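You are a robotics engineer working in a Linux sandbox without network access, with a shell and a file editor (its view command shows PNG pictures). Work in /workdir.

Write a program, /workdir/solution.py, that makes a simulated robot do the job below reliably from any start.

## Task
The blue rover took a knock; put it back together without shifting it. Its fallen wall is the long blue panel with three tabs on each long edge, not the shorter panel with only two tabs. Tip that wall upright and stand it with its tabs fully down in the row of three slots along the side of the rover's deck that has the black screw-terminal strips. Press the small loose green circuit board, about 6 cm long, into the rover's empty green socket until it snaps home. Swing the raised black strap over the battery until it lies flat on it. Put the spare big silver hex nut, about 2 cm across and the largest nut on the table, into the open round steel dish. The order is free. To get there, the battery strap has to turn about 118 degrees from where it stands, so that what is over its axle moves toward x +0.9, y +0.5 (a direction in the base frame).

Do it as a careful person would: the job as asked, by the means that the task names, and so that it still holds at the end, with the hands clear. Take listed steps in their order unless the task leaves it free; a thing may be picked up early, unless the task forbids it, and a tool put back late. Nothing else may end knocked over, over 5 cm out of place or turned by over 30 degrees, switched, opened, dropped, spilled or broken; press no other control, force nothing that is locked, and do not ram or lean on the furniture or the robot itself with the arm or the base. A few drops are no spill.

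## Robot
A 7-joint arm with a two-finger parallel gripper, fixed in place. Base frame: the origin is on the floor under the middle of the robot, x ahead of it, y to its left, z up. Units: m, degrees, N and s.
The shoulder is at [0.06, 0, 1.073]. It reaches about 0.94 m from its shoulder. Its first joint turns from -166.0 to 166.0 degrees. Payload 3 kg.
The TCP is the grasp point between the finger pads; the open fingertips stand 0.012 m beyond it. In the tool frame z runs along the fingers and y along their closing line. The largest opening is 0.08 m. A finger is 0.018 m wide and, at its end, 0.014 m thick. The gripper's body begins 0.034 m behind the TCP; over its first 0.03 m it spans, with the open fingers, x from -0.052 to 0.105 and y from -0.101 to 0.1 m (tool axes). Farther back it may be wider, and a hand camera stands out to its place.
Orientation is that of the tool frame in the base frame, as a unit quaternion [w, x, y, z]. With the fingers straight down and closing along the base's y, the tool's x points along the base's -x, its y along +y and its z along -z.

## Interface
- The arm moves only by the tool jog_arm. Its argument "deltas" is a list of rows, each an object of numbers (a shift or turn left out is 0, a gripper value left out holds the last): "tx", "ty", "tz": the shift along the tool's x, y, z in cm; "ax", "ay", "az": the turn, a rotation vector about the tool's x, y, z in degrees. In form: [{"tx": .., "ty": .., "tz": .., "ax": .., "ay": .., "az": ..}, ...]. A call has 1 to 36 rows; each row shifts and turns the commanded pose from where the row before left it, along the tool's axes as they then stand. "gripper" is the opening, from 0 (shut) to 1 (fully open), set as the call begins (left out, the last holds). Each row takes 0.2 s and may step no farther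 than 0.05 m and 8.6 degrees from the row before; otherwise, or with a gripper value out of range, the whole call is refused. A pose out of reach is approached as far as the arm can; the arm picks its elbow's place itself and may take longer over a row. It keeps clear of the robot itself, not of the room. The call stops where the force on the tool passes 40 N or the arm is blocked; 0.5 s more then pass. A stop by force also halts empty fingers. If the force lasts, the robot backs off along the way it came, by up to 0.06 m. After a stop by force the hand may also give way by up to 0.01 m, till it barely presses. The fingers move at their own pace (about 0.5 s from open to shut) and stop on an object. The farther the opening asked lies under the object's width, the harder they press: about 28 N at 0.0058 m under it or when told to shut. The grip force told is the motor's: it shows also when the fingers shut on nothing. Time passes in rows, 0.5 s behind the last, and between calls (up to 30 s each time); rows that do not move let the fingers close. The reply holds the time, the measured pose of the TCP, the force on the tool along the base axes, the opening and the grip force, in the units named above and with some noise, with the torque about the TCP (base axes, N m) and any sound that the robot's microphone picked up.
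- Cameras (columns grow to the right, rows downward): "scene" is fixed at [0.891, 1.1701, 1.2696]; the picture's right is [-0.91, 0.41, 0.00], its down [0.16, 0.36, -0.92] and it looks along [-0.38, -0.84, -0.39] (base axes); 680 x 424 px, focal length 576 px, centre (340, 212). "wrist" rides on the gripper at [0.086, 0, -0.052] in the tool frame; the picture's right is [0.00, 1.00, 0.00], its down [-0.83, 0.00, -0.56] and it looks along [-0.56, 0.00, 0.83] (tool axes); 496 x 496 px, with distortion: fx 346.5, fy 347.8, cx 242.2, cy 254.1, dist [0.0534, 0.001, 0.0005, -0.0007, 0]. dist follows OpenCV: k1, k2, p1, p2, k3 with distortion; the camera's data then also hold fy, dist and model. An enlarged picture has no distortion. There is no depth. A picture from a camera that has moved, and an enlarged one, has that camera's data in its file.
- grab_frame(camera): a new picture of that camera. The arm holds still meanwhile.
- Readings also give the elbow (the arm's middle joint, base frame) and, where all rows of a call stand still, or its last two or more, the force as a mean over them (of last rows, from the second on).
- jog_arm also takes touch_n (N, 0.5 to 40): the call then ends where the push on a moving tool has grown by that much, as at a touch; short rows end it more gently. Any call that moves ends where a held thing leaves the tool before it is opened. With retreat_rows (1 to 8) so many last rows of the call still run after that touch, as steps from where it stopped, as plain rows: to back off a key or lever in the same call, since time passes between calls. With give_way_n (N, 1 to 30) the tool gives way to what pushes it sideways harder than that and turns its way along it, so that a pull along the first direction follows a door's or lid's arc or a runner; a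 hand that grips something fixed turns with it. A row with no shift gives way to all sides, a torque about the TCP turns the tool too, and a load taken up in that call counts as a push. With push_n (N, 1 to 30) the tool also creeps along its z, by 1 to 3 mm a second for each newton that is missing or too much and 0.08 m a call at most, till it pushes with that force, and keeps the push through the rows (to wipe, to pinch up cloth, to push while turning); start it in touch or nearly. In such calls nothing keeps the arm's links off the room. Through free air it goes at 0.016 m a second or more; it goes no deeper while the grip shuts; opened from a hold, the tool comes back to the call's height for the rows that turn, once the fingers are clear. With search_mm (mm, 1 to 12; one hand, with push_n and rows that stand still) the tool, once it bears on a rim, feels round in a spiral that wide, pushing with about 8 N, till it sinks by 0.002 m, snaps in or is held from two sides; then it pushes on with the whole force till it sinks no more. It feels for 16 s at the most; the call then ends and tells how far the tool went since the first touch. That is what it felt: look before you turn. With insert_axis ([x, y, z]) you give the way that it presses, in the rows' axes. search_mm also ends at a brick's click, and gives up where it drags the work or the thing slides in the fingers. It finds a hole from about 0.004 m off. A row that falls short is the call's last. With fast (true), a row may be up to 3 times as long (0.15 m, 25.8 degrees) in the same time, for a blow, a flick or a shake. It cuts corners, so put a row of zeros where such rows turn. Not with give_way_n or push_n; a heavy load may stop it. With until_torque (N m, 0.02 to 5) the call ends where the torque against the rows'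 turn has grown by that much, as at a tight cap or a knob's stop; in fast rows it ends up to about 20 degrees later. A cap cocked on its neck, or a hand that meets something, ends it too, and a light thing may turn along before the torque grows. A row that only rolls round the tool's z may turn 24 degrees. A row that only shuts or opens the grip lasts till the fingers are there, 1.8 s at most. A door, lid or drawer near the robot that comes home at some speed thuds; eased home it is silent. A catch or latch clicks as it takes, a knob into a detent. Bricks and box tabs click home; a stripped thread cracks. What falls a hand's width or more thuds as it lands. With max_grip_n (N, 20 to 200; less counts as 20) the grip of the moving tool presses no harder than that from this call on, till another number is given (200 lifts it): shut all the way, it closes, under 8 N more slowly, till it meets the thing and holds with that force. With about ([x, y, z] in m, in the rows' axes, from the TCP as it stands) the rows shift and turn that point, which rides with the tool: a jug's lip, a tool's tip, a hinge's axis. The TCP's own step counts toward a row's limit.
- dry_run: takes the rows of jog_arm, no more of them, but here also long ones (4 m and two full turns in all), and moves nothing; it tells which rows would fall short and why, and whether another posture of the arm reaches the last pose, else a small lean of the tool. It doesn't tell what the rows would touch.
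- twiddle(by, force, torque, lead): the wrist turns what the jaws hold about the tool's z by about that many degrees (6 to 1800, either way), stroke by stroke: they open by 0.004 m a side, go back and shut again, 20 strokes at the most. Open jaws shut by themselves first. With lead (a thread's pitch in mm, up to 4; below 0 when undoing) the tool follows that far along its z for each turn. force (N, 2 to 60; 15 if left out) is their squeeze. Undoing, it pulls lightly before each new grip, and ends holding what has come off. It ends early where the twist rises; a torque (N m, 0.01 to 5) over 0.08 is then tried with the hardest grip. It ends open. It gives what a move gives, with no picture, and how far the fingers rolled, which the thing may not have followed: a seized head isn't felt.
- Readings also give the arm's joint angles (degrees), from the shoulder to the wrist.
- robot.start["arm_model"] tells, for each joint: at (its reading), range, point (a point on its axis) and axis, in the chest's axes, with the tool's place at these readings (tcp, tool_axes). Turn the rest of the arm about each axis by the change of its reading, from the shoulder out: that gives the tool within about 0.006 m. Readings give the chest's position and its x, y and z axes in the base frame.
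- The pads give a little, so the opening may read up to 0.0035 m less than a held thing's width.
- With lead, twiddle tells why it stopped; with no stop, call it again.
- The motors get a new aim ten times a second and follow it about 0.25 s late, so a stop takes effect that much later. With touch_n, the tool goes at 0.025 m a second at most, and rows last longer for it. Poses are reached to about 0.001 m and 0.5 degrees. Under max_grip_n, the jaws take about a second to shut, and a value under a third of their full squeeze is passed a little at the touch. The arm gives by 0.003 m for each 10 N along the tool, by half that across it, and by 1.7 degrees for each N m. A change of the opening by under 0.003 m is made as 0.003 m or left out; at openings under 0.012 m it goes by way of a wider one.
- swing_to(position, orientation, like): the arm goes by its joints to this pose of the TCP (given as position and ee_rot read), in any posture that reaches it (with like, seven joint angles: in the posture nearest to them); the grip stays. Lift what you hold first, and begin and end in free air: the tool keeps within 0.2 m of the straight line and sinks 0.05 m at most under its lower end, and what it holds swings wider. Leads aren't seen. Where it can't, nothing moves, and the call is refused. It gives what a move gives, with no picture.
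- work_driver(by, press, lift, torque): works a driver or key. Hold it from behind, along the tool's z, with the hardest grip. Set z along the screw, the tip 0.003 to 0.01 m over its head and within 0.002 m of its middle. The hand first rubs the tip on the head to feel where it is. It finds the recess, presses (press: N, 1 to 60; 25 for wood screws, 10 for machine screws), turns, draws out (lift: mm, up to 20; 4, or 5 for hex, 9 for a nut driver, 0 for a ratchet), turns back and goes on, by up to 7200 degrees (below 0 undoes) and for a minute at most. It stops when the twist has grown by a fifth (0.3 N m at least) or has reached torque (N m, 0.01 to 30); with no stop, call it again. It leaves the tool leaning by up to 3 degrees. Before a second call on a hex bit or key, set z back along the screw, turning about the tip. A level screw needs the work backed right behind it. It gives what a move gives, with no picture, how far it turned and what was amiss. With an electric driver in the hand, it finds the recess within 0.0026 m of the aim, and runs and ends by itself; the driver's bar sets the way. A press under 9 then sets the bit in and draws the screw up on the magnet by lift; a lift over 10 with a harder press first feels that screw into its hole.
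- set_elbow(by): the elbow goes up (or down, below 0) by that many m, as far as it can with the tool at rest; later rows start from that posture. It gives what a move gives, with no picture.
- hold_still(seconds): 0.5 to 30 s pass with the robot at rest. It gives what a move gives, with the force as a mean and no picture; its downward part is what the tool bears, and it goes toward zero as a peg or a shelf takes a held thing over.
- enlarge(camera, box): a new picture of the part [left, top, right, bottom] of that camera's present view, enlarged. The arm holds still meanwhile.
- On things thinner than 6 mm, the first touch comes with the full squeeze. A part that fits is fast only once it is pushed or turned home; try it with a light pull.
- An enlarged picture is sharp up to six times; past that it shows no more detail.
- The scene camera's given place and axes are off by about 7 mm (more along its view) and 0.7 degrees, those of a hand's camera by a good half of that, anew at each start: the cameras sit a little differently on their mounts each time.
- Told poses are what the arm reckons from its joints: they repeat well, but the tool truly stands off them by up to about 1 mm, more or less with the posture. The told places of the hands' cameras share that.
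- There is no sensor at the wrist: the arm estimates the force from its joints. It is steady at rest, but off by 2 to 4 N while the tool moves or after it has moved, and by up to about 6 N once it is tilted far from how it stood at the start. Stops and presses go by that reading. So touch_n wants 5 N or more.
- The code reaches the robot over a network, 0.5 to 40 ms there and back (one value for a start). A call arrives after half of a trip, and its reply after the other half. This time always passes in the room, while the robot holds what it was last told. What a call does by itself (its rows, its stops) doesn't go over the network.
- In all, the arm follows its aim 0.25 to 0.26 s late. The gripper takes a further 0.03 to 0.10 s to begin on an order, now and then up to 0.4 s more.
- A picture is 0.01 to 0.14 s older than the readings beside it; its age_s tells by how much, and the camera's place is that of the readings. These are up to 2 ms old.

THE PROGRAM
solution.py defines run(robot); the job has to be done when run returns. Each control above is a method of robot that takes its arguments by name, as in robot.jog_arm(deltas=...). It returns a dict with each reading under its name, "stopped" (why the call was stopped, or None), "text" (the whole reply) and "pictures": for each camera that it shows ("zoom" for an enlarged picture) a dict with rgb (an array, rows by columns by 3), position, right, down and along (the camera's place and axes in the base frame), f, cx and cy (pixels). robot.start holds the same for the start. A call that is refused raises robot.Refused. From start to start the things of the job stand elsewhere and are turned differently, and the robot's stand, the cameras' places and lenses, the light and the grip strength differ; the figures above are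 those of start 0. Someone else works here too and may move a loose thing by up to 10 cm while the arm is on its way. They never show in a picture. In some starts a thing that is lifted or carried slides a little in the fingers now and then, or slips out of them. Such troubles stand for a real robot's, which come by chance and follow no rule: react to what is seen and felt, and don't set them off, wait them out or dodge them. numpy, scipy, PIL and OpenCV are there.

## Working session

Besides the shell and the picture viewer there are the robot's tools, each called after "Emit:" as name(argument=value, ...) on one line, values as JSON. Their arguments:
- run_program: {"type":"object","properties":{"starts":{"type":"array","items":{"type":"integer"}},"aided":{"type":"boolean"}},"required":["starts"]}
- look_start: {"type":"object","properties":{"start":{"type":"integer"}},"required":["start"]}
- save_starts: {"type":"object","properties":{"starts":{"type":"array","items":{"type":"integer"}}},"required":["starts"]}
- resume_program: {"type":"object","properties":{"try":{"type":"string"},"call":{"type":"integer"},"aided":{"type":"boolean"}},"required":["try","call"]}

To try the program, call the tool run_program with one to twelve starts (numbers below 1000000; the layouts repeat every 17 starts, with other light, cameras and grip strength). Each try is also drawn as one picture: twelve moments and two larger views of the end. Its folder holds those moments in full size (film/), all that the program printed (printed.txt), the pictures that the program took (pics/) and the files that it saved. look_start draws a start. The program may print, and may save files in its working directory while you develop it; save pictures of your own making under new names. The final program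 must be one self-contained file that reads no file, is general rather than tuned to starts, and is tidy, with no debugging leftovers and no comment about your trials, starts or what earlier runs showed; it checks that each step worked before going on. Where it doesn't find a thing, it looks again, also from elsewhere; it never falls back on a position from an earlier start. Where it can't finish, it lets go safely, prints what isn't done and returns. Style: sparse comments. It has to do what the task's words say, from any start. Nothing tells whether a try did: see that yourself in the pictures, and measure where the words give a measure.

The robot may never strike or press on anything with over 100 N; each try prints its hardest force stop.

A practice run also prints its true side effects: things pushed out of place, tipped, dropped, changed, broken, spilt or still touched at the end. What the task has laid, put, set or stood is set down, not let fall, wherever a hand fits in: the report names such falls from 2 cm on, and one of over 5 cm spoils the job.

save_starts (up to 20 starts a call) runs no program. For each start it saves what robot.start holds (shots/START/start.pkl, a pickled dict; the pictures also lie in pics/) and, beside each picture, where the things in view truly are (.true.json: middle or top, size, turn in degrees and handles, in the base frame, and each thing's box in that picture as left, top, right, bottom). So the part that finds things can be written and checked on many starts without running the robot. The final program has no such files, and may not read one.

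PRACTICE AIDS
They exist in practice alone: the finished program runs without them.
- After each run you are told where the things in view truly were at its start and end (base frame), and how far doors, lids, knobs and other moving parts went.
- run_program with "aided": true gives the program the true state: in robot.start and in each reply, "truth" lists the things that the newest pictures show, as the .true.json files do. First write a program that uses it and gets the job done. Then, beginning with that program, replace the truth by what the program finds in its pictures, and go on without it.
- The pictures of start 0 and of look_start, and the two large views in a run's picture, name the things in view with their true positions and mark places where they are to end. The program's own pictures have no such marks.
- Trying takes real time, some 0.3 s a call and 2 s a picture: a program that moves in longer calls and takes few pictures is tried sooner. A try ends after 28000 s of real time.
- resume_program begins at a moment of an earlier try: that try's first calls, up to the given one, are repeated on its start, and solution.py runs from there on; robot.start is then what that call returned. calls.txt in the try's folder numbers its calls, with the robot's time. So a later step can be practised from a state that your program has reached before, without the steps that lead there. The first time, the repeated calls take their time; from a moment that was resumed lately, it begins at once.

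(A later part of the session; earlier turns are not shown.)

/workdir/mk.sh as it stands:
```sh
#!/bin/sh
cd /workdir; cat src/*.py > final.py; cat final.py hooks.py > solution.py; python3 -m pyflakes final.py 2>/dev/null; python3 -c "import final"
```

```bash
cd /workdir; ./mk.sh; cat hooks.py; cat h_drop.py; cat dv.py
```

```text
import pickle as _pk
np.set_printoptions(precision=2, suppress=True, linewidth=200)
_views, _log = [], open('trace.txt', 'w')
def _say(*a): print(*a, file=_log, flush=True)
def _fmt(x):
    if isinstance(x, Pose): return f'<{x.p} z{x.R[:, 2]} yaw{x.yaw:.2f}>'
    if isinstance(x, Part): return x.name
    if isinstance(x, (float, np.floating)): return f'{x:.2f}'
    if isinstance(x, (tuple, list)): return '(' + ', '.join(map(_fmt, x)) + ')'
    return '' if callable(x) or isinstance(x, (View, Arm, Job)) else str(x)
def _keep(look):
    def wrapped(self, *a, **k):
        v = look(self, *a, **k); n = len(_views); _views.append(1); v.n = n
        d = dict(v.__dict__, rgb=v.rgb.astype(np.uint8), camera=(v.camera.p, v.camera.R), tool=(self.pose.p, self.pose.R))
        _pk.dump(d, open(f'v{n:03d}.pkl', 'wb'))
        return v
    return wrapped
Arm.look = _keep(Arm.look)
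def _trace(owner, name, after):
    f = getattr(owner, name)
    def wrapped(self, *a, **k):
        try: r = f(self, *a, **k)
        except Exception as e:
            _say(f'{name}{_fmt(a)} RAISED {e!r}'); raise
        _say(f'v{len(_views) - 1} {name} {after(self, a, r)}'); return r
    setattr(owner, name, wrapped)
def _state(s): return f'at {s.pose.p} j{s.joints[0]:.0f},{s.joints[2]:.0f} F{s.force} gap {s.gap:.1f} {(s.stopped or "")[11:45]}'
def _err(s, g): e = g.inverse() @ s.pose; return f'err {e.p} {e.twist}'
_trace(Arm, 'feel_to', lambda s, a, r: f'{r} ' + _err(s, a[0]) + ' ' + _state(s))
_trace(Arm, 'settle', lambda s, a, r: _err(s, a[0]))
_trace(Arm, 'press', lambda s, a, r: f'{a} ' + _state(s))
_trace(Arm, 'rub', lambda s, a, r: _state(s))
_trace(Arm, 'grip', lambda s, a, r: f'{_fmt(a)} ' + _state(s))
_trace(Job, 'calibrate', lambda s, a, r: f'{_fmt(s.rover)} mount {s.arm.mount.p}')
_trace(Job, 'locate', lambda s, a, r: f'{a[0].name} {_fmt(a[0].pose)} rel {s.rover.inverse()(a[0].pose.p)}')
_trace(Job, 'measure_rover', lambda s, a, r: _fmt(s.rover.inverse() @ r))
_trace(Job, 'trace_board', lambda s, a, r: f'{r} ' + _fmt((s.rover @ SEAT).inverse() @ s.board.pose))
for _n in ('strap_is_flat', 'nut_is_in_dish', 'wall_in_hand', 'take', 'shut_strap', 'stow_nut', 'seat_board', 'tip_wall', 'stand_wall', 'wall_is_home', 'shift_wall', 'find_rover', 'board_is_on'):
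    if hasattr(Job, _n): _trace(Job, _n, lambda s, a, r: f'{_fmt(a[:1])} -> {_fmt(r)}')
_recover = Job.recover
def _recover2(self):
    import sys
    print('T:', str(sys.exc_info()[1])[:70], (self.rover or Pose()).inverse()(self.arm.pose.p).round()); _recover(self)
Job.recover = _recover2
_bf = best_fit
def best_fit(views, shape, guesses, *a, **k):
    s, p = _bf(views, shape, guesses, *a, **k)
    name = {id(WALL): 'wall', id(BOARD): 'board', id(NUT): 'nut', id(dish_edges): 'dish', id(rover_edges): 'rover', id(wall_top_edges): 'top'}.get(id(shape), '?')
    _say(f'   fit {name} v{getattr(views[0], "n", -1)} {s:.2f} {_fmt(p)}')
    if p is not None: _pk.dump((name, [getattr(v, 'n', -1) for v in views], p.p, p.R, s, [(g.p, g.R) for g in guesses]), open('fits.pk', 'ab'))
    return s, p
_read = Arm.read
def _read2(self, reply):
    _read(self, reply); self.force = np.array(reply['ft_force'])
    if reply.get('heard') or (reply['stopped'] and 'changed by as much' not in reply['stopped']): _say('  !!', reply.get('heard'), reply['stopped'], _state(self))
Arm.read = _read2
for _n in ('trace_wall', 'find_wall'):
    _trace(Job, _n, lambda s, a, r: f'{r} {_fmt(s.rover.inverse() @ s.wall.pose)} x{(s.rover.inverse() @ s.wall.pose).R[:, 0]}')
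_trace(Job, 'slot_wall', lambda s, a, r: '')
_mt = cv2.matchTemplate
def _mt2(*a):
    m = _mt(*a); _say('  pattern', m.max(0).argmax() - 40, m.max(1).argmax() - 4, f'{m.max():.2f} at0 {m[:, 38:43].max():.2f}'); return m
cv2.matchTemplate = _mt2

_unw = Arm.unwind
def _unw2(self):
    j = list(self.joints); _unw(self)
    if j != list(self.joints): _say('unwound', j, self.joints, self.stopped, _err(self, self.aim)); print('unwound', j, self.joints, file=_jl)
Arm.unwind = _unw2
_jog = Arm.jog
_jl = open('joints.txt', 'w')
def _jog2(self, way, *a, **k):
    j = np.array(self.joints); _jog(self, way, *a, **k)
    if abs(j - self.joints).max() > 8: print(f'v{len(_views)} r{apart(self.pose.p, SHOULDER):.0f} az{azimuth(self.pose.p):.0f} z{self.pose.p[2]:.0f} rel{(hand_angles(self.pose) - (azimuth(self.pose.p), 0)).round()} j{np.round(self.joints).astype(int)} elbow{self.elbow}', file=_jl, flush=True)
Arm.jog = _jog2
_read3 = Arm.read
def _read4(self, reply):
    _read3(self, reply); self.elbow = (1000 * np.array(reply['elbow'])).astype(int)
Arm.read = _read4

# ---- practice harness: forced drops
import os
_rng = np.random.default_rng(int.from_bytes(os.urandom(4), 'little'))
def _truth(job, name):
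    r = job.arm.robot.grab_frame(camera='wrist')
    for t in r.get('truth', []):
        if t['name'] == name: return job.rover.inverse()(1000 * np.array(t['centre'])).round(1), round(t['yaw'] - job.rover.yaw), t.get('tilt')
_carry = Job.carry
def _carry2(self, *way):
    arm, name = self.arm, self.load.name
    if DROPS.get(name):
        pts = [arm.aim, *way]; u = DROPS[name][0]
        for i, (a, b) in enumerate(zip(pts, pts[1:])):
            ua, ub = (self.rover.inverse()(p.p)[1] for p in (a, b))
            if (ua - u) * (ub - u) < 0 and abs(ua - ub) > 10 and (name != 'wall' or abs(self.rover.inverse()(a.p)[0]) < 10):
                DROPS[name].pop(0)
                d = (b.p - a.p) / np.linalg.norm(b.p - a.p); t = (u - ua) / (ub - ua)
                tw = (a.inverse() @ b).twist * t
                m = Pose(a.p + t * (b.p - a.p) - 8 * d, a.nudged(0, 0, 0, *tw).R)
                _carry(self, *way[:i], m)
                arm.jog([arm.aim + 16 * d], 8, gripper=(arm.gap + 10) / 80)
                if name == 'wall': arm.jog([arm.aim + 30 * UP], 14)
                raise Trouble(f'forced drop of {name} at {u}')
    return _carry(self, *way)
Job.carry = _carry2
_fw = Job.find_wall
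def _fw2(self):
    try: _fw(self)
    finally:
        w = self.rover.inverse() @ self.wall.pose
        print(' est', w.p.round(1), 'x', w.R[:, 0], 'y', w.R[:, 1], 'true', _truth(self, 'slotted wall panel'))
Job.find_wall = _fw2
_tb = Job.trace_board
def _tb2(self):
    r = _tb(self); w = self.rover.inverse() @ self.board.pose
    print(' board', r, w.p.round(1), 'z', w.R[:, 2], 'true', _truth(self, 'controller module')); return r
Job.trace_board = _tb2
def run(robot):
    global DROPS
    job = Job(robot)
    job.see_to(lambda: job.rover, job.find_rover)
    job.locate(job.dish)
    if MODE == 'wall':
        DROPS = dict(wall=[int(u) for u in _rng.uniform((130, 5, 5), (300, 130, 300))])
        print(job.see_to(job.wall_is_home, job.stand_wall))
    if MODE == 'board':
        DROPS = dict(board=[int(u) for u in _rng.uniform((55,), (250,))], nut=[int(_rng.uniform(350, 440))])
        print(job.see_to(job.nut_is_in_dish, job.stow_nut))
        print(job.see_to(lambda: job.board_snapped, job.seat_board))
import sys, glob, pickle, numpy as np, cv2, time
exec(''.join(open(f).read() for f in sorted(glob.glob('/workdir/src/*.py'))))
np.set_printoptions(precision=2, suppress=True, linewidth=170)
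def draw(view, shape, pose, im=None, k=2, reach=1.2):
    if im is None: im = cv2.resize((255*(view.rgb/255)**0.75).astype(np.uint8)[..., ::-1], None, fx=k, fy=k, interpolation=cv2.INTER_CUBIC)
    m = view.match(shape, pose, reach)
    if len(m):
        e = misses(view, m, pose)
        for p, q, ok, s in zip(view.project(pose(m[:, :3])), e, m[:, 8], m[:, 7]):
            cv2.circle(im, tuple(np.int32(((p + 0.5) * k - 0.5) * 16)), 16, (0, 255, 0) if ok and abs(q) < max(1, 0.6 * s) else (0, 0, 255), -1, cv2.LINE_AA, 4)
    return im
def sheet(ims, cols, f='v/m.png'):
    ims = list(ims); h = max(i.shape[0] for i in ims); w = max(i.shape[1] for i in ims)
    ims = [np.pad(i, ((0, h - i.shape[0]), (0, w - i.shape[1]), (0, 0))) for i in ims]
    while len(ims) % cols: ims.append(np.zeros_like(ims[0]))
    cv2.imwrite(f, np.vstack([np.hstack(ims[i:i + cols]) for i in range(0, len(ims), cols)]))
def oldview(f, mount=None, gap=80):
    p = pickle.load(open(f, 'rb')); tool = Pose(p['tcp'] * 1000, p['R'])
    v = View(p, told_place(p) if mount is None else tool @ mount, gap); v.tool = tool; v.name = f.split('/')[-1][:-4]
    return v

def calview(p, gap=80):
    q = dict(p, f=p['K'][0,0], fy=p['K'][1,1], cx=p['K'][0,2]+.5, cy=p['K'][1,2]+.5)
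    v = View(q, Pose(p['c']*1000, p['A']), gap); v.name = p['name']; return v
def seg_fit(views, poses, a, b, kind, reach=2.5, free_z=False):
    """refine a level segment: returns new ends"""
    a, b = np.array(a, float), np.array(b, float); t = (b - a) / np.linalg.norm(b - a); n = np.cross(UP, t)
    for rc in (reach, reach / 2, 0.8):
        rows = []
        for v, pose in zip(views, poses):
            def shape(eye):
                e = segment(a, b, kind if kind != 'slot' else BLUE, 1)
                if kind == 'slot' and np.cross(t, UP) @ (eye - a) > 0: e[:, 6] = LIGHT
                return e
            m = v.match(shape, pose, rc); m = m[m[:, 8] > 0]
            if not len(m): continue
            e0 = misses(v, m, pose); e1 = misses(v, m, pose.nudged(*n * .1)); e2 = misses(v, m, pose.nudged(z=.1))
            s = (m[:, :3] - (a + b) / 2) @ t / np.linalg.norm(b - a) * 2
            rows.append(np.c_[e0, (e1 - e0) * 10, (e1 - e0) * 10 * s, (e2 - e0) * 10] / np.maximum(1, m[:, 7:8] * .3))
        R = np.vstack(rows); x = np.zeros(3)
        for sp in (4, 2, 1, 1, .7):
            w = 1 / (1 + ((R[:, 0] + R[:, 1:] @ x) / sp) ** 2) ** 2
            x = -np.linalg.solve(R[:, 1:].T * w @ R[:, 1:] + np.diag([.01, .1, .1 if free_z else 1e9]), R[:, 1:].T * w @ R[:, 0])
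        a = a + n * (x[0] - x[1]) + UP * x[2]; b = b + n * (x[0] + x[1]) + UP * x[2]
    return a, b, len(R), round(float(w.mean()), 2)
def getview(run, n, mount=None):
    d = pickle.load(open(glob.glob(f'/workdir/runs/{run[0]:03d}_start{run[1]}/v{n:03d}.pkl')[0], 'rb'))
    v = View.__new__(View); v.__dict__.update(d); v.rgb = np.float32(v.rgb); v.tool = Pose(*d['tool'])
    v.camera = Pose(*d['camera']) if mount is None else v.tool @ mount
    return v
def pic(v, k=1):
    im = cv2.resize((255*(v.rgb/255)**0.75).astype(np.uint8)[..., ::-1], None, fx=k, fy=k, interpolation=cv2.INTER_AREA if k < 1 else cv2.INTER_CUBIC)
    cv2.putText(im, str(v.n), (4, 16), 0, 0.55, (0, 255, 255), 2); return im
SH = dict(wall=WALL, board=BOARD, nut=NUT, dish=dish_edges, rover=rover_edges, top=wall_top_edges)
def fits(run):
    f = open(f'/workdir/runs/{run[0]:03d}_start{run[1]}/fits.pk', 'rb'); out = []
    while True:
        try: n, vs, p, R, s, g = pickle.load(f); out.append((n, vs, Pose(p, R), s, [Pose(*a) for a in g]))
        except EOFError: return out
def show(run, ns, cols=4, k=1):
    F = fits(run); ims = []
    for n in ns:
        v = getview(run, n); im = pic(v, k)
        for name, vs, p, s, g in F:
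            if n in vs: draw(v, SH[name], p, im, k); cv2.putText(im, f'{name} {s:.2f}', (50, 16), 0, 0.55, (0, 255, 255), 2)
        ims.append(im)
    sheet(ims, cols)

import re
def rover_of(run):
    t = re.search(r'calibrate <\[(.*?)\].*?yaw([-\d.]+)', open(f'/workdir/runs/{run[0]:03d}_start{run[1]}/trace.txt').read())
    return level([float(x) for x in t[1].split()], float(t[2]))
def ortho(v, rover, z, vr, ur, k=2, grid=50):
    vs, us = np.arange(vr[0], vr[1], 1 / k), np.arange(ur[1], ur[0], -1 / k)
    P = rover(lattice(vs, us, [z])); im = v.sample(v.project(P).reshape(len(us), len(vs), 2))
    im = (255 * (im / 255).clip(0, 1) ** 0.75).astype(np.uint8)[..., ::-1].copy(); im[~v.shows(P).reshape(im.shape[:2])] = 0
    for a in range(-1000, 1000, grid):
        x, y = int((a - vr[0]) * k), int((ur[1] - a) * k)
        cv2.putText(im, str(a), (x + 2, 12), 0, 0.45, (0, 255, 255), 1); cv2.putText(im, str(a), (2, y - 2), 0, 0.45, (0, 255, 255), 1)
        for b in range(-1000, 1000, grid): cv2.drawMarker(im, (x, int((ur[1] - b) * k)), (0, 255, 255), cv2.MARKER_CROSS, 7)
    return im
```

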